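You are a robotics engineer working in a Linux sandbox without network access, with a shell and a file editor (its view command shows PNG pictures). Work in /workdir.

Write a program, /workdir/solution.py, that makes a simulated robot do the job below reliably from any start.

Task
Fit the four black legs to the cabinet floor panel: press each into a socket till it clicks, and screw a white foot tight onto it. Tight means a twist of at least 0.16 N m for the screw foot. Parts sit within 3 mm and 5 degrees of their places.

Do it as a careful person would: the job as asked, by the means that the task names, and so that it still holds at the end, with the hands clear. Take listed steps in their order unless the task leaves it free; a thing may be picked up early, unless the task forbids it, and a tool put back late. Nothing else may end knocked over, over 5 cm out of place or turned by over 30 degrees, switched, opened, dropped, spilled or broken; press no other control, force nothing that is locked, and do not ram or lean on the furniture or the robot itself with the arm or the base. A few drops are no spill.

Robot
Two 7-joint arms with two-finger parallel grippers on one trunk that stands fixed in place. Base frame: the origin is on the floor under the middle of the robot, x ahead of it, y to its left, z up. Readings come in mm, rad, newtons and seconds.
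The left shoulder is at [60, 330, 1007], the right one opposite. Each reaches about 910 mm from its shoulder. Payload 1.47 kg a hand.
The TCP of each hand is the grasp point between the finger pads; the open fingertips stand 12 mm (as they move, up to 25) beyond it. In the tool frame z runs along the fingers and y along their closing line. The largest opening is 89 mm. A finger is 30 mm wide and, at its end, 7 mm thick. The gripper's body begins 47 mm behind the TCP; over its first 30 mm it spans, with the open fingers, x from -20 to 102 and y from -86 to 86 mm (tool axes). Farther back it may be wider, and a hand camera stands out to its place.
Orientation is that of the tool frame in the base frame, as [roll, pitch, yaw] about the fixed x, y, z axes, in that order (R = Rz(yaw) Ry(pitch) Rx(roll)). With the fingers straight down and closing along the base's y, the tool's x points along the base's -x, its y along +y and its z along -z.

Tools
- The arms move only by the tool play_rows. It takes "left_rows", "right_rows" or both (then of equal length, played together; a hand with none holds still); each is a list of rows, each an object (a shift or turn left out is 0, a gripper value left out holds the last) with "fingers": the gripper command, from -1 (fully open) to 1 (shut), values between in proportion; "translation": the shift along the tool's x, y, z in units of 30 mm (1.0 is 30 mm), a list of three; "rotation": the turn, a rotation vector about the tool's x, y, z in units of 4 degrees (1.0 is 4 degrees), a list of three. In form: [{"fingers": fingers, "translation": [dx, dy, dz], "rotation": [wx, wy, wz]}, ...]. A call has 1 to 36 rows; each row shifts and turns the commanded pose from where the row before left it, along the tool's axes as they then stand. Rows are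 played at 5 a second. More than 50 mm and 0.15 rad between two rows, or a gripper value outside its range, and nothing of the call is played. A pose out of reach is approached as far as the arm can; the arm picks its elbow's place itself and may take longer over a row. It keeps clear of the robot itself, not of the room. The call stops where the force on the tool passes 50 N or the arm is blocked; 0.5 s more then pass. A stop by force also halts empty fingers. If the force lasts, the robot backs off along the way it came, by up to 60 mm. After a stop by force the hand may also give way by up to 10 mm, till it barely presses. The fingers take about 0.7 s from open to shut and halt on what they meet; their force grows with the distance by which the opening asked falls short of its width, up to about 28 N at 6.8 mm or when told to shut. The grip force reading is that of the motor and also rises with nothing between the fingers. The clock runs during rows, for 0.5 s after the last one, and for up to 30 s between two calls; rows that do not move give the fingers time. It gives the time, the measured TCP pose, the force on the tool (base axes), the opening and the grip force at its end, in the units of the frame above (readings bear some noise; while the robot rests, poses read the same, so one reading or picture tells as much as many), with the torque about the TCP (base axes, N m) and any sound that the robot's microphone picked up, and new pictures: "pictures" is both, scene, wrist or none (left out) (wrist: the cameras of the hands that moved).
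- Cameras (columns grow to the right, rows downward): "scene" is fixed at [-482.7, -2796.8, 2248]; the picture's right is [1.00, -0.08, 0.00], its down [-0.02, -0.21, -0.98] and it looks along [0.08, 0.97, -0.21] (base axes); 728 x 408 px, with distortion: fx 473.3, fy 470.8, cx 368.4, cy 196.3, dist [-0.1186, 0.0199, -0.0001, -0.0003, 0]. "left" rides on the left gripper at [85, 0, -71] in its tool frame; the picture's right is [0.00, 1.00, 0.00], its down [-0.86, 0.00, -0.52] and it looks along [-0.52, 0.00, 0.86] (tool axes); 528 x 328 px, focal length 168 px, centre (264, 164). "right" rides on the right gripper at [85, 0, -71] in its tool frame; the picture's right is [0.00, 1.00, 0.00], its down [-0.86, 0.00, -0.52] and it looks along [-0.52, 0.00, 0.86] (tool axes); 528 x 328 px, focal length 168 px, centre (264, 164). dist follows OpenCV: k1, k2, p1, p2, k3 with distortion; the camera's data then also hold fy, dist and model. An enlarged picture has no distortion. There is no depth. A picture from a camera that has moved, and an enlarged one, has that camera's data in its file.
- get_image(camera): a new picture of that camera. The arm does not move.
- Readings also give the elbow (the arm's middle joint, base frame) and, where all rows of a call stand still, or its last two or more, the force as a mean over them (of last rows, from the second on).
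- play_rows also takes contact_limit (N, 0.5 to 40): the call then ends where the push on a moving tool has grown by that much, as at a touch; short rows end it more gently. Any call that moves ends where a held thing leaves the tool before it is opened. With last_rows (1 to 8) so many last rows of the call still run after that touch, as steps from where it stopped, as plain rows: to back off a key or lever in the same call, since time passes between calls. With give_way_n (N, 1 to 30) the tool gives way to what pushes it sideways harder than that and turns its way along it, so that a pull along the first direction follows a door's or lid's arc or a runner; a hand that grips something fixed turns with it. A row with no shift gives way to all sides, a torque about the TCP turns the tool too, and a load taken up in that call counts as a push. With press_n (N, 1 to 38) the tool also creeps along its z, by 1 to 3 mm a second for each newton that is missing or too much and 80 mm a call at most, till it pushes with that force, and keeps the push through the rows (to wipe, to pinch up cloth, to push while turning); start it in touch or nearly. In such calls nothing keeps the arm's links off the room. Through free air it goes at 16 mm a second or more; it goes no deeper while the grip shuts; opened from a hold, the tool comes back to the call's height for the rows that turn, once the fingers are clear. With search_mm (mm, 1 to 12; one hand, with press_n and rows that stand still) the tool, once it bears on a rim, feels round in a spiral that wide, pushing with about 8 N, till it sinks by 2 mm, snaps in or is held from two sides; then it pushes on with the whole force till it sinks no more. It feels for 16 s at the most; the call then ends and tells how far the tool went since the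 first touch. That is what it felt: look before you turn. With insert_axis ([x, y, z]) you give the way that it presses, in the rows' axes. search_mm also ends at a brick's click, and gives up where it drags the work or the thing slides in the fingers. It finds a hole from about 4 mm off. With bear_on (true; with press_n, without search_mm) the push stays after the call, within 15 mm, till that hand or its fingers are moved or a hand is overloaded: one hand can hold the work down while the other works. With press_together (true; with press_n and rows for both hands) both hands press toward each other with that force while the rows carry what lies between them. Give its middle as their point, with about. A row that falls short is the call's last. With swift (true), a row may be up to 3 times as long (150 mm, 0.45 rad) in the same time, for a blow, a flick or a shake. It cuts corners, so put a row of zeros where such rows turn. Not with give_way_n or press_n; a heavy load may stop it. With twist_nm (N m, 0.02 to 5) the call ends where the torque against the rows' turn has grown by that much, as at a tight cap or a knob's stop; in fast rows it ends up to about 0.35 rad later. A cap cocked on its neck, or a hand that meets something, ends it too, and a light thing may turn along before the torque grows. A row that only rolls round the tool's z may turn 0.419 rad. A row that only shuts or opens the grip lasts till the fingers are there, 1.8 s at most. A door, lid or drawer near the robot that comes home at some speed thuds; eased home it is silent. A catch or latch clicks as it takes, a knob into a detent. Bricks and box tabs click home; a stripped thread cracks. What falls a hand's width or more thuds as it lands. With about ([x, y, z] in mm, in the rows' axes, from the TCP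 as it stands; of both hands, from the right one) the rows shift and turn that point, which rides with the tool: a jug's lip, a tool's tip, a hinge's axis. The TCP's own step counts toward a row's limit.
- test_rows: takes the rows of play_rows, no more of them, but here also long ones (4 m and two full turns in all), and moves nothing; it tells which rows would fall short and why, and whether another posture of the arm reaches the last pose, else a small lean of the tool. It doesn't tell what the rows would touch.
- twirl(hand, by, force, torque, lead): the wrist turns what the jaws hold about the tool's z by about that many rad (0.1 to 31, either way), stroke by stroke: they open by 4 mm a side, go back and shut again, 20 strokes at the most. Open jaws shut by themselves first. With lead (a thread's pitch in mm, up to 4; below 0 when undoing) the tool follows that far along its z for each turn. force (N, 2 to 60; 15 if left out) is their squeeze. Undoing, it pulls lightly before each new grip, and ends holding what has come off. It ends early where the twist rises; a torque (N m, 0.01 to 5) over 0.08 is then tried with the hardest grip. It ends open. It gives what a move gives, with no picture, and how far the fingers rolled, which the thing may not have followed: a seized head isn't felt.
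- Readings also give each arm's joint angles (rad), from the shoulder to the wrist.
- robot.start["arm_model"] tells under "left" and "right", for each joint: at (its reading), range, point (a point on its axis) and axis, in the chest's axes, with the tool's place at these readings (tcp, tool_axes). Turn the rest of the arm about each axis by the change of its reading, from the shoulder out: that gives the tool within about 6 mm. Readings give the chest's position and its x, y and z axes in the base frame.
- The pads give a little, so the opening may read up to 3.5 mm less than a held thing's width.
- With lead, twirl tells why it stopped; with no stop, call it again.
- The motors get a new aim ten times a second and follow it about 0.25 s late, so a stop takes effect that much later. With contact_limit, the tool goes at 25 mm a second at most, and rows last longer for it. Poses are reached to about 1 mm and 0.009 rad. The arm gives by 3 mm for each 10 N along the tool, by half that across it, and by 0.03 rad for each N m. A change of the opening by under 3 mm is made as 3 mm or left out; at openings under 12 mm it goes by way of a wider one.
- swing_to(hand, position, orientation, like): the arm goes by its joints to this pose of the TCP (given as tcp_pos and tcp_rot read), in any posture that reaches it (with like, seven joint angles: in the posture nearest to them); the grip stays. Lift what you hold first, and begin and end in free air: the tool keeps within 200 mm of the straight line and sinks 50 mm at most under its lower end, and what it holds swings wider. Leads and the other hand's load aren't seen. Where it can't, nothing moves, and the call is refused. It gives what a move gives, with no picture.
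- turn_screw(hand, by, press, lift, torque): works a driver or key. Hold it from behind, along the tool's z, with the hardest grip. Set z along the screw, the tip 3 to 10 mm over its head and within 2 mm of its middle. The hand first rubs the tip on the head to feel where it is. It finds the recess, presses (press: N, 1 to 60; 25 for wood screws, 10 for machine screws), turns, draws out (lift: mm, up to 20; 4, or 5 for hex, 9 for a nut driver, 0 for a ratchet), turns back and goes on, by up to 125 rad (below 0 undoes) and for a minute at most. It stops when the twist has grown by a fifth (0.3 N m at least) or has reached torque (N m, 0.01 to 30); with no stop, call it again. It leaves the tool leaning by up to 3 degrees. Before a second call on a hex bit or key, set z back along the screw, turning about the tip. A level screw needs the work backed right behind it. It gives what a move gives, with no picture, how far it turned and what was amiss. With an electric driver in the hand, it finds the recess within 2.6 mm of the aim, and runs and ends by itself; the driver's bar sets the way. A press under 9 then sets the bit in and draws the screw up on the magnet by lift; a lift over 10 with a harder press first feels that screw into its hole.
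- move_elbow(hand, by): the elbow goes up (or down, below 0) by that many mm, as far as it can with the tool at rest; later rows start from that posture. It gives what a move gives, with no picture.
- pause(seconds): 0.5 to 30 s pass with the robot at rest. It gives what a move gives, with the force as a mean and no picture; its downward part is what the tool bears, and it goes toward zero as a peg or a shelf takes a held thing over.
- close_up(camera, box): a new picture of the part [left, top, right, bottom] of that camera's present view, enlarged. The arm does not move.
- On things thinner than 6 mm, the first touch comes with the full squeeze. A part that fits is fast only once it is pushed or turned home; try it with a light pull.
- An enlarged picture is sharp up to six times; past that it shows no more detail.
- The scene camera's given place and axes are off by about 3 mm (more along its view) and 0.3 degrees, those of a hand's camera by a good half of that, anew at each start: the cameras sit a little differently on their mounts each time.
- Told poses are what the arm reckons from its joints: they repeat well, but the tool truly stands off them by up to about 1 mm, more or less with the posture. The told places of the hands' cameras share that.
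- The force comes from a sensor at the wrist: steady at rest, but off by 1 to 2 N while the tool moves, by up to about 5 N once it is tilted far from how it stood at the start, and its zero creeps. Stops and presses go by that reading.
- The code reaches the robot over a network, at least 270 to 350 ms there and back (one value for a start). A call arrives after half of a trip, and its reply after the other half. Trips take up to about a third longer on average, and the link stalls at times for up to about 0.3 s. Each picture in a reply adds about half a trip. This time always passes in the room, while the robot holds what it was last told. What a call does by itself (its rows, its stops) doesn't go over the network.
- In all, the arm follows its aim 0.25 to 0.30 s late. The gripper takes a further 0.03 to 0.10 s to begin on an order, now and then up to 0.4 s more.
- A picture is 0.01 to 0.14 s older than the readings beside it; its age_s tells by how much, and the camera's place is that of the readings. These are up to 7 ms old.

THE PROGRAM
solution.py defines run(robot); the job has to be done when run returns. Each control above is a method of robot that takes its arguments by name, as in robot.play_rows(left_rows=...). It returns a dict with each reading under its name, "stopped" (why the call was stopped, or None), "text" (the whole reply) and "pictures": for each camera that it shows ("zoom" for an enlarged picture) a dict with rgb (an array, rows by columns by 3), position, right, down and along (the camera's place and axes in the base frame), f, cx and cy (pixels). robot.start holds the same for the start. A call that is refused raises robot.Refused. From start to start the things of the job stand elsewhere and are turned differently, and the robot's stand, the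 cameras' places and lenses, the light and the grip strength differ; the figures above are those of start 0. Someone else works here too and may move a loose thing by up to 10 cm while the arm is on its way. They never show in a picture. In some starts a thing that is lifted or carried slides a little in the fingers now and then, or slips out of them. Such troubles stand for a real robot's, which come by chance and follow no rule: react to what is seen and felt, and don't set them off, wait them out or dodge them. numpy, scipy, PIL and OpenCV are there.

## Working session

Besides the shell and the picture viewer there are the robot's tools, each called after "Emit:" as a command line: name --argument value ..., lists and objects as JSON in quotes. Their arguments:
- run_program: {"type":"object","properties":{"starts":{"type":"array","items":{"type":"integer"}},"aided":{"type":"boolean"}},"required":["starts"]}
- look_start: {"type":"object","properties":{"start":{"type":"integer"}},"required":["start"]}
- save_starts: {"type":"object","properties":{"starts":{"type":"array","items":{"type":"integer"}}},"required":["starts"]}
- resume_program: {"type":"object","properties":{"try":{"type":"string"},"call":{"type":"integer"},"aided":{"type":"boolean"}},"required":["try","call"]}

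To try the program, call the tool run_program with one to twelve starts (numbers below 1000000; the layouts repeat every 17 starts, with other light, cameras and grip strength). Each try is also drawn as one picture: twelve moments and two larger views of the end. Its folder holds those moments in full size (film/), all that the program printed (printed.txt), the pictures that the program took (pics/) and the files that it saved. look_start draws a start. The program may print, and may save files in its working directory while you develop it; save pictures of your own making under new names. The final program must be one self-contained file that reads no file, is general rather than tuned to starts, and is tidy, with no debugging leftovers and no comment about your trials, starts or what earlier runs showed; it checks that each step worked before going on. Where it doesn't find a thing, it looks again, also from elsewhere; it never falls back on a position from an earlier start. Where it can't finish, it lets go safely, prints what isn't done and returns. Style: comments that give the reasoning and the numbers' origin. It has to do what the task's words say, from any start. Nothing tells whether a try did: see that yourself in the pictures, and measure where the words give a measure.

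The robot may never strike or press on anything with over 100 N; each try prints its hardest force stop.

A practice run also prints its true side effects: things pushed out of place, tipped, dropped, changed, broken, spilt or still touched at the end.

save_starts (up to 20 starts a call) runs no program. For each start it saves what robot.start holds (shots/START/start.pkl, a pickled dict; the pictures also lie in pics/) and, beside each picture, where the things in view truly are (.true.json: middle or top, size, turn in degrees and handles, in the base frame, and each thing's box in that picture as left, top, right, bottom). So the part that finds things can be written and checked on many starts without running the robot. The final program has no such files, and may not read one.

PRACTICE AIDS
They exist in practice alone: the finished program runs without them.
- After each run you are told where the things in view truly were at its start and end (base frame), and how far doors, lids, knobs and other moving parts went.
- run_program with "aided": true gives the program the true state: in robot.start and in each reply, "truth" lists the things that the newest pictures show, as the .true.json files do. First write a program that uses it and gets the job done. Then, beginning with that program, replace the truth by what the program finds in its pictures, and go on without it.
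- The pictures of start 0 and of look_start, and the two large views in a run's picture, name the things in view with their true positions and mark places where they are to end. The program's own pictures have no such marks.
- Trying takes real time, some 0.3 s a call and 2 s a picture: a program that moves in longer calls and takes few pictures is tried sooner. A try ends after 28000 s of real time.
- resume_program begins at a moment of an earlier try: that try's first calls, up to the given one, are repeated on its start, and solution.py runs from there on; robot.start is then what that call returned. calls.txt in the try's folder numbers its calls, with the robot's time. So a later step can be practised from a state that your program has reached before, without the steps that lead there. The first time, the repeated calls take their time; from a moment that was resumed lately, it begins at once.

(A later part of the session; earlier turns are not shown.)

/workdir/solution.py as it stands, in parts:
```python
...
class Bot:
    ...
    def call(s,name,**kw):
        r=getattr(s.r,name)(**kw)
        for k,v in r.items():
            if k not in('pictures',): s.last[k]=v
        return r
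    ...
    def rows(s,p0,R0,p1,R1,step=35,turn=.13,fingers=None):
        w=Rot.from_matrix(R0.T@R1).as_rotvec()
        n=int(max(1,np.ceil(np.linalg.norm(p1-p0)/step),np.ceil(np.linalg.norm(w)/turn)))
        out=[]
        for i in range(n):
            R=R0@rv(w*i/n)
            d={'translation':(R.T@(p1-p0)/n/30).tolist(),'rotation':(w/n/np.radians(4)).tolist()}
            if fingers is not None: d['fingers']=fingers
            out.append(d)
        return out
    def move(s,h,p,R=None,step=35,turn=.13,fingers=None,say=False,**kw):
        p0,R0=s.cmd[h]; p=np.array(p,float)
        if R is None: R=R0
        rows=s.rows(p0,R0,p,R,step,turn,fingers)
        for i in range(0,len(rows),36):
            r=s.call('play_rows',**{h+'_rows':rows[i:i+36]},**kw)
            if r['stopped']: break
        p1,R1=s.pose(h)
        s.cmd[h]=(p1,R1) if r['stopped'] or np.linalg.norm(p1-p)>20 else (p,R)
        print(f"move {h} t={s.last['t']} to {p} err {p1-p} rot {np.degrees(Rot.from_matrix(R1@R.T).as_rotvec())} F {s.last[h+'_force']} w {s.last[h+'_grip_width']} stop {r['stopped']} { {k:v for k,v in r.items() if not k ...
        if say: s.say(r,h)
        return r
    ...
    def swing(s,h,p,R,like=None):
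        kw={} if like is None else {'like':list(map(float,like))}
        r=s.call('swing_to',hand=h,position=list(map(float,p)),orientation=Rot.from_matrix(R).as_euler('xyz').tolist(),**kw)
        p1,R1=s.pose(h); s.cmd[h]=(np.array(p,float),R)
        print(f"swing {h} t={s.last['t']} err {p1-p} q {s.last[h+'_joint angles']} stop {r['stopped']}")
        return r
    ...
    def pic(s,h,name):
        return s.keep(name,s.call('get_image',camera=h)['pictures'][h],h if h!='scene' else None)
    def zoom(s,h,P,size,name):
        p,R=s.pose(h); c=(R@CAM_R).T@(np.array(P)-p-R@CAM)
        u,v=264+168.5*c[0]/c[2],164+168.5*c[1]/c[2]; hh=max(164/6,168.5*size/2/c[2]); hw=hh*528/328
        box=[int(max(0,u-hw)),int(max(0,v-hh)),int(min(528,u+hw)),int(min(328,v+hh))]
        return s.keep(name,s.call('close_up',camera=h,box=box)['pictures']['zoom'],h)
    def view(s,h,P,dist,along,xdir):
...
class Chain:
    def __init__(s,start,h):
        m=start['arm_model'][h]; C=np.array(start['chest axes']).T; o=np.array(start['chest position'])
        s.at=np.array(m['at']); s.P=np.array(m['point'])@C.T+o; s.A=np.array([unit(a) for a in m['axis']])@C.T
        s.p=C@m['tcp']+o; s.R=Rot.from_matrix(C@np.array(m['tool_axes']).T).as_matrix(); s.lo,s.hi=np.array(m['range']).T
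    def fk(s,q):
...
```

View /workdir/pics/m.png

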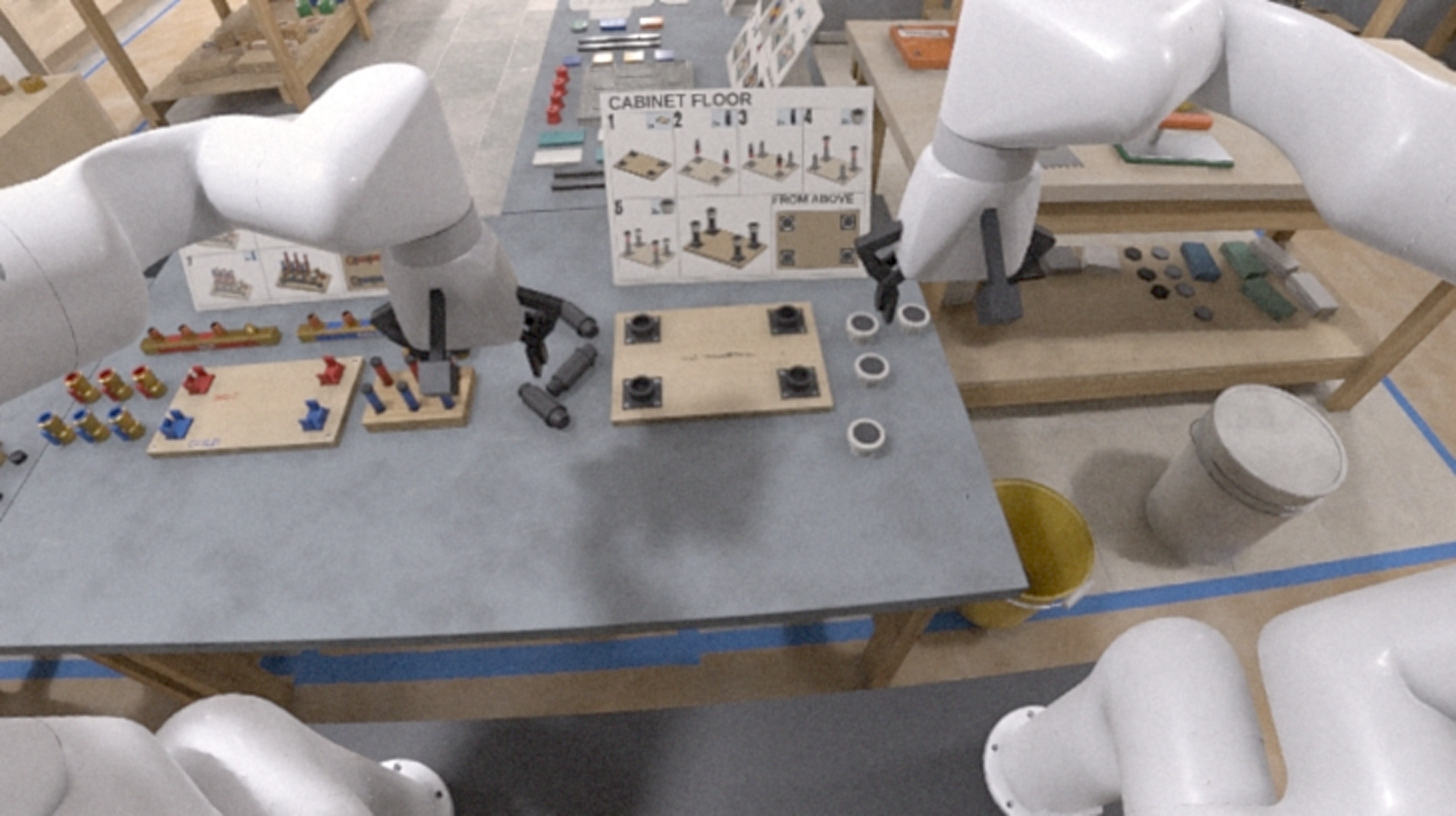

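```bash
mkdir -p /workdir/src && cd /workdir/src && cat > a_head.py <<'EOF'
"""Fit four legs to the cabinet floor panel and screw a foot tight onto each.

Lengths are in mm, angles in rad unless a name or comment says degrees, forces in N. Poses are
(position, rotation matrix) in the base frame; most helpers take whole stacks of them.
"""
import itertools

import cv2
import numpy as np
from scipy.spatial.transform import Rotation

UP = np.array([0.0, 0.0, 1.0])

# The work and its parts, as measured in enlarged hand-camera pictures and by touch.
BENCH = 740.0                      # height of the bench top
PANEL_TOP = BENCH + 18
PANEL_HALF = np.array([105.0, 152.5])
SOCKETS = np.array([[63, -110.5], [63, 110.5], [-63, -110.5], [-63, 110.5]])  # from its middle
PLATE_TOP, PLATE_HALF = PANEL_TOP + 3, 27.5     # a socket's square black plate
BOSS_TOP, BOSS_RADIUS = PANEL_TOP + 20, 18.0    # the tube on the plate that takes the spigot
LEG_LENGTH, LEG_WIDTH = 94.0, 31.8
LEG_SEAT = PANEL_TOP + 4           # height of the spigot's end once it has clicked
LEG_TOP = LEG_SEAT + LEG_LENGTH
FOOT_HEIGHT, FOOT_WIDTH = 32.0, 47.5
FOOT_LOOSE = LEG_TOP + 25          # top of a foot that has dropped onto the first turn of the thread
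FOOT_TIGHT = LEG_TOP + 15          # top of a foot that is screwed home
PITCH = 3.4

# The hand camera's place and axes (right, down, along) in the tool frame, from the robot's data.
CAMERA = np.array([85.0, 0.0, -71.0])
CAMERA_AXES = np.array([[0, 1, 0], [-0.856, 0, -0.517], [-0.517, 0, 0.856]]).T
MAX_OPENING = 89.0


class Trouble(Exception):
    """A step did not go as planned; the caller looks again and starts that step anew."""


# ---------------------------------------------------------------------------------------------
# Geometry
# ---------------------------------------------------------------------------------------------

def unit(v):
    v = np.asarray(v, float)
    return v / np.linalg.norm(v, axis=-1, keepdims=True)


def turn(rotation_vector):
    return Rotation.from_rotvec(rotation_vector).as_matrix()


def turn_vector(rot):
    return Rotation.from_matrix(rot).as_rotvec()


def heading(angle):
    return np.array([np.cos(angle), np.sin(angle), 0.0])


def bearing(v):
    return np.arctan2(v[1], v[0])


def at_height(point, z):
    return np.array([point[0], point[1], z], float)


def frame(z, x):
    """The rotation with this z axis whose x axis is as near to x as can be."""
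    z = unit(z)
    x = unit(x - z * (x @ z))
    return np.column_stack([x, np.cross(z, x), z])


def leaning(azimuth, lean):
    """Fingers down, camera towards the azimuth, then the fingertips swung that way by lean."""
    out = heading(azimuth)
    return frame(out * np.sin(lean) - UP * np.cos(lean), out * np.cos(lean) + UP * np.sin(lean))


def box(xs, ys, zs):
    return np.array(list(itertools.product(xs, ys, zs)), float)

EOF
cat > b_arm.py <<'EOF'

# ---------------------------------------------------------------------------------------------
# The arms: kinematics, shape and moves
# ---------------------------------------------------------------------------------------------

class Chain:
    """Kinematics of one arm after robot.start["arm_model"], for many postures at once."""

    def __init__(self, start, side):
        model = start["arm_model"][side]
        chest, origin = np.array(start["chest axes"]).T, np.array(start["chest position"])
        self.at = np.array(model["at"])
        self.points = np.array(model["point"]) @ chest.T + origin
        self.axes = unit(np.array(model["axis"]) @ chest.T)
        self.tcp = chest @ model["tcp"] + origin
        self.rot = Rotation.from_matrix(chest @ np.array(model["tool_axes"]).T).as_matrix()
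        self.shoulder = self.points[1]

    def forward(self, joints):
        """Tool positions and rotations, and each joint's point and axis."""
        n = len(joints)
        rot, shift = np.tile(np.eye(3), (n, 1, 1)), np.zeros((n, 3))
        points, axes = np.empty((n, 7, 3)), np.empty((n, 7, 3))
        for i in range(7):
            points[:, i] = rot @ self.points[i] + shift
            axes[:, i] = rot @ self.axes[i]
            rot = rot @ turn(np.outer(joints[:, i] - self.at[i], self.axes[i]))
            shift = points[:, i] - rot @ self.points[i]
        return rot @ self.tcp + shift, rot @ self.rot, points, axes

    def solve(self, pos, rot):
        """Elbow-up postures for these poses, and which of them the arm takes with ease.

        Joint 3 stays at zero and joint 7 only spins the tool, so five joints are solved for the
        position and the tool's z axis, and the spin follows.
        """
        joints = np.tile([0, 0.3, 0, 1.8, 0, 1.1, 0.0], (len(pos), 1))
        reach = pos - 200 * rot[:, :, 2] - self.shoulder
        joints[:, 0] = np.arctan2(reach[:, 1], reach[:, 0]) * np.sign(self.axes[0, 2])
        free = [0, 1, 3, 4, 5, 6]
        for _ in range(25):
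            p, r, points, axes = self.forward(joints)
            # 300 mm, the length of a link, weighs as much as one radian.
            error = np.hstack([(pos - p) / 300, np.cross(r[:, :, 2], rot[:, :, 2])])
            slope = np.concatenate([np.cross(axes, p[:, None] - points) / 300, axes], 2)[:, free]
            damping = (1e-4 + 0.05 * (error ** 2).sum(1))[:, None, None] * np.eye(6)
            step = np.linalg.solve(slope @ slope.transpose(0, 2, 1) + damping,
                                   slope @ error[:, :, None])[:, :, 0]
            joints[:, free] += step / np.maximum(1, np.abs(step).max(1, keepdims=True) / 0.4)
        spin = np.arctan2((r[:, :, 1] * rot[:, :, 0]).sum(1), (r[:, :, 0] * rot[:, :, 0]).sum(1))
        joints[:, 6] += spin * np.sign((axes[:, 6] * r[:, :, 2]).sum(1))
        joints[:, 6] = (joints[:, 6] + np.pi) % (2 * np.pi) - np.pi
        # The robot places the elbow itself, so the bounds stay well inside the joints' ranges:
        # the elbow short of straight (0.4), the wrist bent one way only, the spin short of 3.05.
        easy = ((joints > [-2.2, -1.2, -1, 0.72, -2.0, 0.3, -2.6])
                & (joints < [2.2, 1.6, 1, 2.85, 2.0, 2.0, 2.6])).all(1)
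        return joints, easy & (np.linalg.norm(error, axis=1) < 3e-3)


def fingertip(opening):
    """How far the fingertips stand beyond the TCP: they swing on links of 55 mm."""
    return np.sqrt(55 ** 2 - (opening / 2 - 9) ** 2) - 30


def hand_shape(opening):
    """Points on the fingers, and points on the body and camera, in the tool frame."""
    tip, half = fingertip(opening), opening / 2
    profile = [(0, 0), (7, 0), (8, 15), (14, 18), (16, 36), (28, 46), (40, 56)]  # outward, back
    fingers = np.array([[x, side * (half + out), tip - back]
                        for x in (-15, -5, 5, 15) for side in (-1, 1) for out, back in profile])
    body = np.vstack([box([-20, 0, 20], np.linspace(-half - 42, half + 42, 7), [-47, -77]),
                      box([-38, 0, 38], np.linspace(-55, 55, 5), [-80, -115, -150]),
                      box([55, 78, 102], [-17, 0, 17], [-62, -95])])
    return fingers, body


class Arm:
    """One arm. pos and rot are the commanded pose, from which the robot counts the next rows."""

    def __init__(self, robot, side, readings, bench):
        self.robot, self.side, self.readings, self.bench = robot, side, readings, bench
        self.chain = Chain(robot.start, side)
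        self.pos, self.rot = self.pose()
        self.opening = self.read("grip_width")
        self.load = None        # points on what it carries, in the tool frame
        self.heard = ""

    def read(self, name):
        return np.array(self.readings[f"{self.side}_{name}"], float)

    def pose(self):
        return self.read("tcp_pos"), Rotation.from_euler("xyz", self.read("tcp_rot")).as_matrix()

    def call(self, control, **arguments):
        reply = getattr(self.robot, control)(**arguments)
        self.readings.update(reply)
        self.heard += str(reply.get("heard") or "")
        return reply

    def outward(self, point):
        return bearing(np.subtract(point[:2], self.chain.shoulder[:2]))

    def clearance(self, pos, rot, joints, opening, load=None, margin=0, without=None):
        """Least height of fingers, hand, wrist and load over what stands on the bench."""
        def over(points, widen):
            return (points[..., 2] - self.bench.height(points, widen + margin, without)).min(1)

        def placed(shape):
            return pos[:, None] + shape @ rot.transpose(0, 2, 1)

        fingers, body = hand_shape(opening)
        # The wrist and the lower forearm count as balls of 50 mm radius.
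        p, _, points, _ = self.chain.forward(joints)
        elbow, wrist, flange = points[:, 3], points[:, 5], pos - 170 * rot[:, :, 2]
        links = np.stack([wrist, 0.7 * wrist + 0.3 * elbow, 0.4 * wrist + 0.6 * elbow], 1)
        links = np.concatenate([links + (pos - p)[:, None], flange[:, None],
                                flange[:, None] - 77 * rot[:, None, :, 2]], 1)
        # The bulky parts are known less well than the fingers, and get 8 mm to spare.
        gaps = [over(placed(fingers), 2), over(placed(body), 8) - 8, over(links, 50) - 58]
        if load is not None:
            gaps.append(over(placed(load), 2))
        return np.min(gaps, axis=0)

    def feasible(self, pos, rot, opening, rise=0, without=None):
        """For a stack of poses: postures, and the clearance (-inf where out of easy reach)."""
        joints, easy = self.chain.solve(pos, rot)
        if rise:
            easy &= self.chain.solve(pos + rise * UP, rot)[1]
        gap = self.clearance(pos, rot, joints, opening, without=without)
        return joints, np.where(easy, gap, -np.inf)

    def play(self, path, step=40.0, swing=0.13, **limits):
        """Go through a list of poses in rows of at most step and swing; tell why it stopped."""
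        rows, pos, rot = [], self.pos, self.rot
        for next_pos, next_rot in path:
            shift, spin = next_pos - pos, turn_vector(rot.T @ next_rot)
            n = int(max(1, np.ceil(np.linalg.norm(shift) / step), np.ceil(np.linalg.norm(spin) / swing)))
            for i in range(n):
                rows.append({"translation": list((rot @ turn(spin * i / n)).T @ shift / n / 30),
                             "rotation": list(np.degrees(spin) / n / 4)})
            pos, rot = next_pos, next_rot
        for first in range(0, len(rows), 36):
            reply = self.call("play_rows", **{f"{self.side}_rows": rows[first:first + 36]}, **limits)
            if reply["stopped"] or "now the measured one" in reply["text"]:
                self.pos, self.rot = self.pose()
                return reply["stopped"] or "fell short"
        self.pos, self.rot = pos, rot
        return None

    def move(self, pos, rot=None, **limits):
        return self.play([(pos, self.rot if rot is None else rot)], **limits)

    def feel(self, pos, rot=None, force=8):
        """A slow straight move near things, which must not touch any."""
        stopped = self.move(pos, rot, step=5, contact_limit=force)
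        if stopped:
            raise Trouble(f"the {self.side} hand was stopped near {np.round(self.pos)}: {stopped}")

    def travel(self, pos, rot):
        """Go to a pose over everything on the bench, ending with a slow descent if it is low.

        The way is a straight line in the joints, so that no joint runs into its limit, and is
        raised wherever it would pass within 20 mm of anything.
        """
        start = self.read("joint angles")
        goal = self.chain.solve(pos[None], rot[None])[0][0]
        share = np.linspace(0, 1, 2 + int(np.abs(goal - start).max() / 0.09))[:, None]
        joints = start + share * (goal - start)
        p, r, _, _ = self.chain.forward(joints)
        p += (1 - share) * (self.pos - p[0]) + share * (pos - p[-1])
        r[0], r[-1] = self.rot, rot
        lift = np.maximum(0, 20 - self.clearance(p, r, joints, self.opening, self.load, margin=20))
        z = p[:, 2] + lift
        # Rise early and sink late, at 45 degrees, since the arm cuts corners.
        run = np.r_[0, np.cumsum(np.linalg.norm(np.diff(p[:, :2], axis=0), axis=1) + 5)]
        p[:, 2] = (z - np.abs(run[:, None] - run)).max(1)
        path = list(zip(p, r))
        stopped = self.play(path[:1] + path)
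        if stopped:
            raise Trouble(f"the {self.side} arm was stopped near {np.round(self.pos)}: {stopped}")
        if p[-1, 2] - pos[2] > 0.5:
            self.feel(pos)

    def grip(self, opening):
        """Drive the fingers to an opening (0 squeezes as hard as they can); tell the width."""
        self.call("play_rows", **{f"{self.side}_rows": [{"fingers": 1 - 2 * opening / MAX_OPENING}]})
        self.opening = float(self.read("grip_width"))
        return self.opening

    def aims(self, point, distance, tilts, spins):
        """Tool poses whose camera sees a point from a distance, in the part the fingers leave free.

        The camera stands towards the shoulder by each tilt and is spun by each of the spins.
        """
        poses = []
        for tilt, spin in itertools.product(tilts, spins):
            # A ray 14 degrees inward of the tool's z meets the middle of that free part.
            rot = leaning(self.outward(point) + spin, np.radians(14))
            tip = turn(np.cross(heading(self.outward(point)), UP) * tilt)
            poses.append((point + tip @ (UP * distance - rot @ CAMERA), tip @ rot))
        return np.array([p for p, _ in poses]), np.array([r for _, r in poses])

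    def picture(self):
        return self.call("get_image", camera=self.side)["pictures"][self.side]

    def close_up(self, points, spare):
        """An enlarged picture that holds these points with some mm to spare around them."""
        full = self.robot.start["pictures"][self.side]
        height, width = full["rgb"].shape[:2]
        pos, rot = self.pose()
        seen = (points - pos - rot @ CAMERA) @ rot @ CAMERA_AXES
        pixels = full["f"] * seen[:, :2] / seen[:, 2:] + [full["cx"], full["cy"]]
        half = np.ptp(pixels, axis=0) / 2 + full["f"] * spare / seen[:, 2].mean()
        # Past six times an enlarged picture shows no more.
        half = np.array([width, height]) * np.clip(max(half / [width, height]), 1 / 12, 1 / 2)
        middle = np.clip((pixels.min(0) + pixels.max(0)) / 2, half, [width, height] - half)
        corners = [int(round(v)) for v in (*(middle - half), *(middle + half))]
        return self.call("close_up", camera=self.side, box=corners)["pictures"]["zoom"]

EOF
cat > g1.py <<'EOF'
import pickle
np.set_printoptions(precision=2,suppress=True,linewidth=170)
class Flat:
    def height(s,p,w,without=None): return np.full(p.shape[:-1],820.)
def run(robot):
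    rd=dict(robot.start); B=Flat()
    A={s:Arm(robot,s,rd,B) for s in('left','right')}
    T={}; out={'survey':[],'look':[]}
    def note():
        for t in rd.get('truth',[]): T[(t['name'],tuple(t['centre']))]=t
    def go(a,p,R):
        a.travel(p,R); q=a.chain.solve(p[None],R[None])
        print(a.side,'t',rd['t'],p,'err',a.pose()[0]-p,'q',a.read('joint angles'),'dq',a.read('joint angles')-q[0][0],q[1])
    def park(a):
        sg=1 if a.side=='left' else -1
        go(a,np.array([380,sg*520,1080.]),leaning(sg*.5,np.radians(14)))
    for a in A.values(): a.grip(16)
    park(A['right'])
    for s,sts in (('left',[(480,90),(740,90),(740,330),(480,330)]),('right',[(480,-110),(740,-110),(740,-350),(480,-350)])):
        a=A[s]
        for x,y in sts:
            R=leaning(0,np.radians(14)); p=np.array([x,y,BENCH+390])-R@CAMERA
            go(a,p,R); out['survey'].append(a.picture()); note()
        park(a)
    out['truth']=list(T.values())
    for s,name in (('left','cabinet leg'),('right','screw foot')):
        a=A[s]
        for t in [t for t in out['truth'] if t['name']==name][:4]:
            c=np.array(t['centre'])
            P,R=a.aims(c,290,np.radians([0,10,20,30]),[0])
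            q,g=a.feasible(P,R,16); i=np.argmax(g>0)
            go(a,P[i],R[i]); z=a.close_up(c[None],80); z['truth']=rd['truth']; z['of']=t; out['look'].append(z)
        park(a)
    pickle.dump(out,open('g.pkl','wb'))
EOF
cat > mk.sh <<'EOF'
#!/bin/bash
cd /workdir/src; cat "$@" > ../solution.py; python3 -m py_compile ../solution.py
EOF
chmod +x mk.sh; ./mk.sh a_head.py b_arm.py g1.py; cd ..; python3 -c "
import pickle,time,numpy as np
from solution import *
d=pickle.load(open('shots/1/start.pkl','rb'))
for s in('left','right'):
  c=Chain(d,s); print(c.points,c.axes[0])
  P=[];R=[]
  for x,y in [(480,90),(740,90),(740,330),(480,330)]:
    r=leaning(0,np.radians(14)); P.append(np.array([x,y if s=='left' else -y-20,BENCH+390])-r@CAMERA); R.append(r)
  t=time.time(); q,e=c.solve(np.array(P),np.array(R)); print(q,e,time.time()-t); p,r,_,_=c.forward(q); print(p-P,np.abs(r-R).max())
t=time.time(); c.solve(np.array(P*250),np.array(R*250)); print(time.time()-t)
"
```

```text
[[  59.97  329.99 1007.  ]
 [  59.97  329.99 1007.  ]
 [  17.47  366.2  1294.6 ]
 [  63.27  342.59 1304.4 ]
 [ 373.54  178.63 1289.  ]
 [ 373.54  178.63 1289.  ]
 [ 440.43  142.51 1192.  ]] [ 0.  0. -1.]
[[ 0.67 -0.32  0.    2.22 -0.17  1.06  0.74]
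 [ 0.4   0.47  0.    1.27 -0.1   1.18  0.43]
 [-0.    0.28  0.    1.55  0.    1.07 -0.  ]
 [-0.   -0.63  0.    2.46  0.    1.07 -0.  ]] [ True  True  True  True] 0.005196809768676758
[[ 0.02 -0.02  0.  ]
 [ 0.01 -0.01  0.  ]
 [ 0.   -0.    0.  ]
 [ 0.   -0.    0.  ]] 4.0170492734969976e-07
[[  59.83 -330.01 1007.  ]
 [  59.83 -330.01 1007.  ]
 [  30.4  -492.61 1249.  ]
 [  73.81 -470.81 1268.9 ]
 [ 355.35 -261.27 1280.1 ]
 [ 355.35 -261.27 1280.1 ]
 [ 411.66 -210.58 1182.9 ]] [0. 0. 1.]
[[ 0.62 -0.37  0.    2.25 -0.16  1.06  0.69]
 [ 0.37  0.44  0.    1.32 -0.1   1.16  0.4 ]
 [-0.04  0.28  0.    1.55  0.01  1.07 -0.04]
 [-0.07 -0.62  0.    2.46  0.02  1.07 -0.07]] [ True  True  True  True] 0.004846096038818359
[[-0.03  0.02 -0.01]
 [-0.02  0.02 -0.  ]
 [ 0.   -0.    0.  ]
 [ 0.   -0.    0.  ]] 1.2568399254796112e-07
0.06546854972839355
```

Emit:
run_program --starts '[0,1,2,3]' --aided true

```text
start 0: the program ran to its end; ended at 97 s after 40 calls; force stops 0; side effects: none; picture: runs/015_start0/film.png
truly, at the start (base frame, mm): cabinet leg middle [673.0, 210.0, 757.0], turned -102.0 degrees; cabinet leg middle [575.0, 242.0, 757.0], turned 91.0 degrees; cabinet leg middle [451.0, 174.0, 757.0], turned 152.0 degrees; cabinet leg middle [741.0, 262.0, 757.0], turned 7.0 degrees; screw foot middle [702.0, -252.0, 756.0], turned -53.0 degrees; screw foot middle [386.0, -266.0, 756.0], turned 145.0 degrees; screw foot middle [811.0, -303.0, 756.0], turned 71.0 degrees; screw foot middle [701.0, -343.0, 756.0], turned 12.0 degrees; blue pipe stub middle [580.0, 345.0, 780.0], turned -90.0 degrees; blue pipe stub middle [580.0, 395.0, 780.0], turned -90.0 degrees; red pipe stub middle [630.0, 345.0, 780.0], turned -90.0 degrees; pipe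 block middle [605.0, 395.0, 752.0], turned -90.0 degrees; blue pipe stub middle [580.0, 445.0, 780.0], turned -90.0 degrees; red pipe stub middle [630.0, 445.0, 780.0], turned -90.0 degrees; pressure gauge middle [700.0, 355.0, 757.0], turned -90.0 degrees; cabinet floor panel middle [645.0, -35.0, 759.0], turned -90.0 degrees
truly, at the end (base frame, mm): cabinet leg middle [673.0, 210.0, 757.0], turned -102.0 degrees; cabinet leg middle [575.0, 242.0, 757.0], turned 91.0 degrees; cabinet leg middle [451.0, 174.0, 757.0], turned 152.0 degrees; cabinet leg middle [741.0, 262.0, 757.0], turned 7.0 degrees; screw foot middle [702.0, -252.0, 756.0], turned -53.0 degrees; screw foot middle [386.0, -266.0, 756.0], turned 145.0 degrees; screw foot middle [811.0, -303.0, 756.0], turned 71.0 degrees; screw foot middle [701.0, -343.0, 756.0], turned 12.0 degrees; blue pipe stub middle [580.0, 445.0, 780.0], turned -90.0 degrees; blue pipe stub middle [580.0, 395.0, 780.0], turned -90.0 degrees; red pipe stub middle [630.0, 445.0, 780.0], turned -90.0 degrees; blue pipe stub middle [580.0, 345.0, 780.0], turned -90.0 degrees; red pipe stub middle [630.0, 395.0, 780.0], turned -90.0 degrees; pipe block middle [605.0, 395.0, 752.0], turned -90.0 degrees; red pipe stub middle [630.0, 345.0, 780.0], turned -90.0 degrees
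.14  2.3  -0.08  1.16  0.03] dq [ 0.17 -0.01 -0.14 -0.   -0.09  0.01  0.08] [ True]
right t 38.5 [ 414.7  -110.   1040.55] err [ 0.7  -1.   -1.15] q [-0.   -0.44  0.53  2.26  0.11  1.05  0.47] dq [-0.63 -0.07  0.53  0.01  0.28 -0.01 -0.22] [ True]
right t 43.1 [ 674.7  -110.   1040.55] err [ 0.1   0.2  -0.45] q [ 0.07  0.47  0.43  1.3  -0.32  1.19  0.51] dq [-0.31  0.04  0.43 -0.01 -0.22  0.03  0.11] [ True]
right t 47.0 [ 674.7  -350.   1040.55] err [ 1.2   0.6  -1.45] q [-0.37  0.3   0.4   1.55 -0.13  1.07  0.05] dq [-0.33  0.02  0.4   0.   -0.14  0.    0.09] [ True]
right t 51.6 [ 414.7  -350.   1040.55] err [ 0.5   0.   -0.55] q [-0.35 -0.64  0.22  2.45  0.19  1.08 -0.22] dq [-0.28 -0.01  0.22 -0.01  0.18  0.02 -0.15] [ True]
right t 54.5 [ 380. -520. 1080.] err [ 0.1 -0.2 -0.1] q [-0.6  -0.56  0.04  2.3   0.04  1.16 -0.08] dq [-0.06 -0.    0.04  0.    0.03 -0.   -0.03] [ True]
left t 58.9 [608.92 222.54 957.55] err [-0.52 -0.04  0.15] q [ 0.01  0.14  0.19  1.97 -0.04  0.79  0.03] dq [-0.18  0.    0.19 -0.   -0.04  0.01  0.03] [ True]
left t 61.6 [510.63 253.   957.55] err [-0.73  0.5  -0.05] q [ 0.   -0.2   0.16  2.35  0.05  0.74 -0.04] dq [-0.17 -0.    0.16  0.    0.05  0.01 -0.04] [ True]
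left t 64.3 [390.35 198.19 957.55] err [-0.85  0.11 -0.05] q [ 0.17 -0.58  0.2   2.67  0.16  0.81 -0.12] dq [-0.21 -0.02  0.2   0.    0.16  0.   -0.12] [ True]
left t 68.2 [676.02 268.49 957.55] err [-0.02 -0.29  1.35] q [ 0.02  0.34  0.09  1.7  -0.04  0.86  0.03] dq [-0.08  0.    0.09 -0.01 -0.04  0.01  0.03] [ True]
left t 74.0 [ 380.  520. 1080.] err [ 0.1 -0.9  0.6] q [-0.35 -0.57 -0.14  2.3  -0.09  1.16  0.05] dq [ 0.19 -0.01 -0.14 -0.   -0.1   0.01  0.09] [ True]
right t 79.2 [ 637.18 -259.87  956.55] err [ 0.62 -0.63 -1.25] q [-0.22  0.23  0.36  1.88 -0.12  0.81  0.08] dq [-0.34  0.02  0.36 -0.01 -0.12  0.01  0.08] [ True]
right t 84.5 [ 321.92 -278.58  956.55] err [ 0.58  0.78 -0.45] q [-0.03 -1.    0.21  2.87  0.23  1.03 -0.19] dq [-0.22 -0.01  0.21 -0.01  0.23  0.02 -0.19] [False]
right t 89.9 [ 745.74 -305.35  956.55] err [ 0.36 -0.15 -1.35] q [-0.09  0.59  0.17  1.33 -0.12  0.98  0.06] dq [-0.13  0.01  0.17 -0.01 -0.11  0.01  0.06] [ True]
right t 93.0 [ 635.71 -341.68  956.55] err [-0.41 -0.02 -0.55] q [-0.17  0.2   0.16  1.91 -0.04  0.79  0.03] dq [-0.15  0.    0.16  0.   -0.04 -0.    0.03] [ True]
right t 97.2 [ 380. -520. 1080.] err [-0.6  0.5 -0.6] q [-0.46 -0.56 -0.06  2.31 -0.04  1.16 -0.  ] dq [ 0.09 -0.   -0.06  0.   -0.05  0.    0.04] [ True]

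start 1: the program ran to its end; ended at 103 s after 41 calls; force stops 0; side effects: none; picture: runs/015_start1/film.png
truly, at the start (base frame, mm): cabinet leg middle [776.0, 249.0, 757.0], turned -84.0 degrees; cabinet leg middle [391.0, 114.0, 757.0], turned 83.0 degrees; cabinet leg middle [609.0, 242.0, 757.0], turned 32.0 degrees; cabinet leg middle [741.0, 153.0, 757.0], turned 1.0 degrees; screw foot middle [463.0, -225.0, 756.0], turned 16.0 degrees; screw foot middle [621.0, -277.0, 756.0], turned 41.0 degrees; screw foot middle [877.0, -282.0, 756.0], turned 53.0 degrees; screw foot middle [739.0, -261.0, 756.0], turned -116.0 degrees; blue pipe stub middle [580.0, 345.0, 780.0], turned -90.0 degrees; red pipe stub middle [630.0, 345.0, 780.0], turned -90.0 degrees; blue pipe stub middle [580.0, 395.0, 780.0], turned -90.0 degrees; cabinet floor panel middle [645.0, -35.0, 759.0], turned -90.0 degrees; red pipe stub middle [630.0, 395.0, 780.0], turned -90.0 degrees; pipe block middle [605.0, 395.0, 752.0], turned -90.0 degrees; blue pipe stub middle [580.0, 445.0, 780.0], turned -90.0 degrees; pressure gauge middle [700.0, 355.0, 757.0], turned -90.0 degrees
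truly, at the end (base frame, mm): cabinet leg middle [776.0, 249.0, 757.0], turned -84.0 degrees; cabinet leg middle [391.0, 114.0, 757.0], turned 83.0 degrees; cabinet leg middle [609.0, 242.0, 757.0], turned 32.0 degrees; cabinet leg middle [741.0, 153.0, 757.0], turned 1.0 degrees; screw foot middle [463.0, -225.0, 756.0], turned 16.0 degrees; screw foot middle [621.0, -277.0, 756.0], turned 41.0 degrees; screw foot middle [877.0, -282.0, 756.0], turned 53.0 degrees; screw foot middle [739.0, -261.0, 756.0], turned -116.0 degrees; blue pipe stub middle [580.0, 445.0, 780.0], turned -90.0 degrees; blue pipe stub middle [580.0, 395.0, 780.0], turned -90.0 degrees; red pipe stub middle [630.0, 445.0, 780.0], turned -90.0 degrees; blue pipe stub middle [580.0, 345.0, 780.0], turned -90.0 degrees; red pipe stub middle [630.0, 395.0, 780.0], turned -90.0 degrees; pipe block middle [605.0, 395.0, 752.0], turned -90.0 degrees; red pipe stub middle [630.0, 345.0, 780.0], turned -90.0 degrees
32 -0.57 -0.17  2.3  -0.11  1.17  0.06] dq [ 0.22 -0.01 -0.17 -0.   -0.12  0.01  0.11] [ True]
right t 44.9 [ 414.7  -110.   1040.55] err [0.1  0.6  0.25] q [ 0.52 -0.36  0.09  2.25 -0.12  1.06  0.66] dq [-0.11  0.    0.09 -0.    0.04  0.   -0.03] [ True]
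right t 48.9 [ 674.7  -110.   1040.55] err [ 1.   -0.9   0.75] q [ 0.38  0.44 -0.01  1.31 -0.09  1.16  0.39] dq [ 0.    0.   -0.01 -0.    0.01  0.   -0.01] [ True]
right t 52.8 [ 674.7  -350.   1040.55] err [ 0.3  -0.1   0.45] q [ 0.04  0.28 -0.09  1.55  0.04  1.06 -0.06] dq [ 0.08 -0.   -0.09  0.    0.04 -0.   -0.02] [ True]
right t 56.8 [ 414.7  -350.   1040.55] err [-0.2  -0.2  -0.45] q [ 0.07 -0.63 -0.11  2.46 -0.06  1.06 -0.  ] dq [ 0.13 -0.01 -0.11  0.01 -0.08 -0.    0.07] [ True]
right t 60.0 [ 380. -520. 1080.] err [-0.1 -0.2  0.7] q [-0.19 -0.59 -0.26  2.3  -0.17  1.17  0.12] dq [ 0.35 -0.03 -0.26 -0.   -0.18  0.01  0.16] [ True]
left t 65.5 [711.12 256.34 957.55] err [-0.02 -0.04 -0.15] q [ 0.03  0.47  0.1   1.52 -0.06  0.92  0.04] dq [-0.08  0.01  0.1  -0.01 -0.06  0.01  0.04] [ True]
left t 70.8 [336.31 149.68 957.55] err [-0.01 -0.08  0.25] q [ 0.35 -0.69  0.22  2.72  0.2   0.87 -0.16] dq [-0.23 -0.01  0.22 -0.01  0.2   0.02 -0.16] [ True]
left t 74.8 [544.52 252.33 957.55] err [-0.42 -0.43  0.55] q [ 0.06 -0.08  0.1   2.24  0.01  0.74 -0.  ] dq [-0.1  -0.    0.1   0.    0.01  0.   -0.  ] [ True]
left t 78.8 [677.8  169.42 957.55] err [-0.2   0.18 -0.25] q [ 0.14  0.4   0.13  1.62 -0.07  0.88  0.04] dq [-0.11  0.    0.13  0.   -0.07 -0.    0.05] [ True]
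left t 84.6 [ 380.  520. 1080.] err [-1.2  0.  -0.5] q [-0.28 -0.58 -0.2   2.31 -0.13  1.16  0.07] dq [ 0.26 -0.02 -0.2   0.   -0.14  0.01  0.12] [ True]
right t 88.0 [ 399.81 -241.46  956.55] err [-0.01  0.26 -0.25] q [ 0.23 -0.58  0.03  2.67  0.02  0.81 -0.01] dq [-0.03 -0.    0.03 -0.    0.02  0.   -0.01] [ True]
right t 91.0 [ 555.99 -283.14  956.55] err [ 1.11 -0.36  0.55] q [ 0.14 -0.05 -0.04  2.21  0.    0.74 -0.  ] dq [ 0.04  0.   -0.04 -0.    0.    0.   -0.  ] [ True]
right t 94.7 [ 778.04 -287.81  942.16] err [1.26 0.31 0.74] q [ 0.09  0.6  -0.04  1.43  0.04  0.69 -0.02] dq [ 0.03  0.   -0.04 -0.01  0.04  0.   -0.02] [ True]
right t 97.2 [ 674.04 -267.6   956.55] err [0.26 0.7  0.65] q [ 0.13  0.33 -0.03  1.72  0.01  0.84 -0.  ] dq [ 0.03 -0.   -0.03  0.    0.01 -0.   -0.  ] [ True]
right t 103.2 [ 380. -520. 1080.] err [0.8 1.2 0.7] q [-0.19 -0.58 -0.26  2.3  -0.18  1.17  0.12] dq [ 0.35 -0.02 -0.26 -0.01 -0.19  0.02  0.17] [ True]

start 2: the program ran to its end; ended at 99 s after 41 calls; force stops 0; side effects: none; picture: runs/015_start2/film.png
truly, at the start (base frame, mm): cabinet leg middle [637.0, 177.0, 757.0], turned -139.0 degrees; cabinet leg middle [575.0, 213.0, 757.0], turned 120.0 degrees; cabinet leg middle [746.0, 180.0, 757.0], turned 40.0 degrees; cabinet leg middle [773.0, 264.0, 757.0], turned -113.0 degrees; screw foot middle [479.0, -220.0, 756.0], turned -74.0 degrees; screw foot middle [596.0, -252.0, 756.0], turned 7.0 degrees; screw foot middle [682.0, -256.0, 756.0], turned 163.0 degrees; screw foot middle [695.0, -339.0, 756.0], turned 55.0 degrees; blue pipe stub middle [580.0, 345.0, 780.0], turned -90.0 degrees; blue pipe stub middle [580.0, 395.0, 780.0], turned -90.0 degrees; red pipe stub middle [630.0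, 345.0, 780.0], turned -90.0 degrees; red pipe stub middle [630.0, 395.0, 780.0], turned -90.0 degrees; blue pipe stub middle [580.0, 445.0, 780.0], turned -90.0 degrees; pipe block middle [605.0, 395.0, 752.0], turned -90.0 degrees; red pipe stub middle [630.0, 445.0, 780.0], turned -90.0 degrees; pressure gauge middle [700.0, 355.0, 757.0], turned -90.0 degrees
truly, at the end (base frame, mm): cabinet leg middle [637.0, 177.0, 757.0], turned -139.0 degrees; cabinet leg middle [575.0, 213.0, 757.0], turned 120.0 degrees; cabinet leg middle [746.0, 180.0, 757.0], turned 40.0 degrees; cabinet leg middle [773.0, 264.0, 757.0], turned -113.0 degrees; screw foot middle [479.0, -220.0, 756.0], turned -74.0 degrees; screw foot middle [596.0, -252.0, 756.0], turned 7.0 degrees; screw foot middle [682.0, -256.0, 756.0], turned 163.0 degrees; screw foot middle [695.0, -339.0, 756.0], turned 55.0 degrees; blue pipe stub middle [580.0, 445.0, 780.0], turned -90.0 degrees; blue pipe stub middle [580.0, 395.0, 780.0], turned -90.0 degrees; red pipe stub middle [630.0, 445.0, 780.0], turned -90.0 degrees; blue pipe stub middle [580.0, 345.0, 780.0], turned -90.0 degrees; red pipe stub middle [630.0, 395.0, 780.0], turned -90.0 degrees; pipe block middle [605.0, 395.0, 752.0], turned -90.0 degrees; red pipe stub middle [630.0, 345.0, 780.0], turned -90.0 degrees
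.13  2.31 -0.08  1.16  0.03] dq [ 0.17 -0.01 -0.13  0.   -0.09  0.    0.08] [ True]
right t 46.2 [ 414.7  -110.   1040.55] err [-0.6   0.2   0.15] q [ 0.52 -0.37  0.09  2.26 -0.12  1.05  0.65] dq [-0.11 -0.01  0.09  0.    0.05 -0.   -0.04] [ True]
right t 50.5 [ 674.7  -110.   1040.55] err [-0.4   0.   -0.05] q [ 0.38  0.44 -0.01  1.32 -0.1   1.16  0.4 ] dq [ 0.01 -0.   -0.01  0.    0.   -0.   -0.  ] [ True]
right t 54.4 [ 674.7  -350.   1040.55] err [-0.6   0.3   0.05] q [ 0.04  0.28 -0.09  1.56  0.04  1.07 -0.06] dq [ 0.08 -0.   -0.09  0.    0.03 -0.   -0.02] [ True]
right t 58.9 [ 414.7  -350.   1040.55] err [-0.1  -0.1  -0.05] q [ 0.07 -0.63 -0.11  2.46 -0.06  1.06 -0.01] dq [ 0.13 -0.01 -0.11  0.   -0.08 -0.    0.06] [ True]
right t 62.2 [ 380. -520. 1080.] err [-0.3 -0.5  0.2] q [-0.2  -0.59 -0.27  2.3  -0.17  1.17  0.11] dq [ 0.34 -0.02 -0.27 -0.01 -0.18  0.02  0.15] [ True]
left t 66.8 [573.88 193.74 957.55] err [-0.18 -0.34  0.05] q [ 0.03  0.06  0.23  2.08 -0.02  0.77  0.02] dq [-0.23  0.    0.23 -0.01 -0.02  0.01  0.02] [ True]
left t 69.3 [511.32 227.47 957.55] err [-1.12  0.13 -1.05] q [ 0.02 -0.18  0.2   2.34  0.06  0.73 -0.04] dq [-0.21 -0.01  0.2   0.01  0.06 -0.   -0.04] [ True]
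left t 73.0 [682.21 193.95 957.55] err [-0.11  0.15  0.35] q [ 0.07  0.4   0.18  1.62 -0.09  0.88  0.06] dq [-0.15  0.01  0.18 -0.   -0.09  0.    0.06] [ True]
left t 76.3 [707.98 270.02 957.55] err [-0.68 -1.32 -0.25] q [-0.01  0.45  0.13  1.55 -0.07  0.9   0.04] dq [-0.1   0.    0.13  0.   -0.07  0.    0.04] [ True]
left t 82.3 [ 380.  520. 1080.] err [ 0.  -0.6  0.2] q [-0.38 -0.57 -0.12  2.3  -0.07  1.16  0.03] dq [ 0.16 -0.01 -0.12 -0.   -0.08  0.    0.08] [ True]
right t 86.2 [ 415.84 -236.58  956.55] err [-0.04  0.28  0.25] q [ 0.23 -0.52  0.03  2.63  0.02  0.79 -0.02] dq [-0.03 -0.    0.03 -0.    0.02  0.   -0.02] [ True]
right t 89.4 [ 531.38 -261.41  956.55] err [ 0.52 -0.59 -0.35] q [ 0.16 -0.12 -0.02  2.29  0.    0.74 -0.01] dq [ 0.02  0.   -0.02 -0.    0.    0.   -0.01] [ True]
right t 92.1 [ 617.16 -263.72  956.55] err [ 0.14 -0.18  0.55] q [ 0.14  0.15 -0.03  1.97  0.01  0.79 -0.01] dq [ 0.03  0.   -0.03 -0.01  0.01  0.01 -0.01] [ True]
right t 94.6 [ 629.71 -338.08  956.55] err [-0.11  0.08  0.25] q [ 0.07  0.18 -0.09  1.93  0.02  0.79 -0.02] dq [ 0.09  0.   -0.09 -0.    0.02  0.01 -0.02] [ True]
right t 99.1 [ 380. -520. 1080.] err [-0.1  0.3 -0.1] q [-0.2  -0.59 -0.26  2.3  -0.17  1.17  0.12] dq [ 0.34 -0.02 -0.26 -0.   -0.18  0.01  0.16] [ True]

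start 3: the program ran to its end; ended at 99 s after 41 calls; force stops 0; side effects: none; picture: runs/015_start3/film.png
truly, at the start (base frame, mm): cabinet leg middle [806.0, 201.0, 757.0], turned -100.0 degrees; cabinet leg middle [442.0, 256.0, 757.0], turned -24.0 degrees; cabinet leg middle [466.0, 30.0, 757.0], turned 66.0 degrees; cabinet leg middle [546.0, 244.0, 757.0], turned 110.0 degrees; screw foot middle [700.0, -260.0, 756.0], turned 98.0 degrees; screw foot middle [484.0, -289.0, 756.0], turned -100.0 degrees; screw foot middle [471.0, -186.0, 756.0], turned 139.0 degrees; screw foot middle [613.0, -368.0, 756.0], turned -147.0 degrees; blue pipe stub middle [580.0, 345.0, 780.0], turned -90.0 degrees; red pipe stub middle [630.0, 345.0, 780.0], turned -90.0 degrees; blue pipe stub middle [580.0, 395.0, 780.0], turned -90.0 degrees; red pipe stub middle [630.0, 395.0, 780.0], turned -90.0 degrees; pipe block middle [605.0, 395.0, 752.0], turned -90.0 degrees; blue pipe stub middle [580.0, 445.0, 780.0], turned -90.0 degrees; red pipe stub middle [630.0, 445.0, 780.0], turned -90.0 degrees; pressure gauge middle [700.0, 355.0, 757.0], turned -90.0 degrees
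truly, at the end (base frame, mm): cabinet leg middle [806.0, 201.0, 757.0], turned -100.0 degrees; cabinet leg middle [442.0, 256.0, 757.0], turned -24.0 degrees; cabinet leg middle [466.0, 30.0, 757.0], turned 66.0 degrees; cabinet leg middle [546.0, 244.0, 757.0], turned 110.0 degrees; screw foot middle [700.0, -260.0, 756.0], turned 98.0 degrees; screw foot middle [484.0, -289.0, 756.0], turned -100.0 degrees; screw foot middle [471.0, -186.0, 756.0], turned 139.0 degrees; screw foot middle [613.0, -368.0, 756.0], turned -147.0 degrees; blue pipe stub middle [580.0, 445.0, 780.0], turned -90.0 degrees; blue pipe stub middle [580.0, 395.0, 780.0], turned -90.0 degrees; red pipe stub middle [630.0, 445.0, 780.0], turned -90.0 degrees; blue pipe stub middle [580.0, 345.0, 780.0], turned -90.0 degrees; red pipe stub middle [630.0, 395.0, 780.0], turned -90.0 degrees; pipe block middle [605.0, 395.0, 752.0], turned -90.0 degrees; red pipe stub middle [630.0, 345.0, 780.0], turned -90.0 degrees
-0.1] q [ 0.11 -0.66 -0.48  2.29 -0.35  1.21  0.27] dq [ 0.65 -0.09 -0.48 -0.01 -0.36  0.06  0.31] [ True]
right t 44.5 [ 414.7  -110.   1040.55] err [-0.7   0.7  -0.05] q [ 0.64 -0.37 -0.01  2.26 -0.17  1.06  0.7 ] dq [ 0.01 -0.   -0.01  0.   -0.01  0.    0.01] [ True]
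right t 48.5 [ 674.7  -110.   1040.55] err [-0.1  -0.4   1.15] q [ 0.5   0.44 -0.17  1.32 -0.01  1.16  0.36] dq [ 0.13  0.   -0.17  0.    0.08 -0.   -0.04] [ True]
right t 52.9 [ 674.7  -350.   1040.55] err [0.6  0.9  0.35] q [ 0.17  0.29 -0.25  1.55  0.1   1.07 -0.09] dq [ 0.21  0.01 -0.25 -0.01  0.09  0.   -0.05] [ True]
right t 57.7 [ 414.7  -350.   1040.55] err [0.2  0.4  0.85] q [ 0.15 -0.64 -0.17  2.45 -0.12  1.07  0.05] dq [ 0.22 -0.01 -0.17 -0.   -0.13  0.01  0.12] [ True]
right t 61.1 [ 380. -520. 1080.] err [-0.4  0.2  0.9] q [-0.11 -0.6  -0.32  2.3  -0.22  1.18  0.15] dq [ 0.43 -0.04 -0.32 -0.01 -0.23  0.03  0.2 ] [ True]
left t 65.5 [741.66 212.13 957.55] err [ 0.34 -0.23 -0.65] q [ 0.3   0.61 -0.18  1.3   0.13  1.   -0.07] dq [ 0.13  0.01 -0.18 -0.01  0.13  0.01 -0.07] [ True]
left t 70.7 [377.89 268.43 957.55] err [ 0.01  0.47 -0.15] q [ 0.34 -0.71 -0.14  2.74 -0.13  0.87  0.1 ] dq [ 0.15 -0.   -0.14 -0.   -0.13  0.01  0.1 ] [ True]
left t 73.7 [413.49  68.82 957.55] err [-0.29 -0.72  0.45] q [ 0.61 -0.25  0.03  2.41  0.    0.74  0.  ] dq [-0.02  0.    0.03 -0.    0.    0.01 -0.  ] [ True]
left t 77.1 [481.7  255.38 957.55] err [-0.8   0.22  0.65] q [ 0.35 -0.3  -0.17  2.44 -0.07  0.75  0.05] dq [ 0.17 -0.01 -0.17 -0.   -0.07  0.    0.05] [ True]
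left t 80.9 [ 380.  520. 1080.] err [0.  0.1 0.3] q [-0.04 -0.61 -0.37  2.3  -0.26  1.19  0.19] dq [ 0.5  -0.05 -0.37 -0.01 -0.27  0.03  0.23] [ True]
right t 85.4 [ 635.09 -267.1   956.55] err [ 0.21 -0.1   1.15] q [ 0.19  0.2  -0.09  1.89  0.02  0.81 -0.01] dq [ 0.08  0.   -0.09 -0.01  0.02  0.01 -0.01] [ True]
right t 89.0 [ 419.   -295.29  956.55] err [ 0.2  -0.31  0.15] q [ 0.19 -0.55 -0.09  2.65 -0.06  0.79  0.05] dq [ 0.09 -0.   -0.09  0.   -0.06 -0.    0.05] [ True]
right t 91.7 [ 409.38 -207.6   956.55] err [ 0.42  0.3  -0.05] q [ 0.34 -0.5   0.    2.62  0.    0.78  0.  ] dq [-0.  0.  0. -0.  0.  0.  0.] [ True]
right t 95.5 [ 547.85 -363.52  956.55] err [ 0.75 -0.08  0.65] q [ 0.12 -0.09 -0.18  2.24 -0.02  0.74  0.01] dq [ 0.19 -0.   -0.18 -0.   -0.02  0.    0.01] [ True]
right t 99.0 [ 380. -520. 1080.] err [-0.8  0.1  0.8] q [-0.17 -0.6  -0.28  2.3  -0.19  1.17  0.13] dq [ 0.38 -0.03 -0.28 -0.   -0.2   0.02  0.17] [ True]
```

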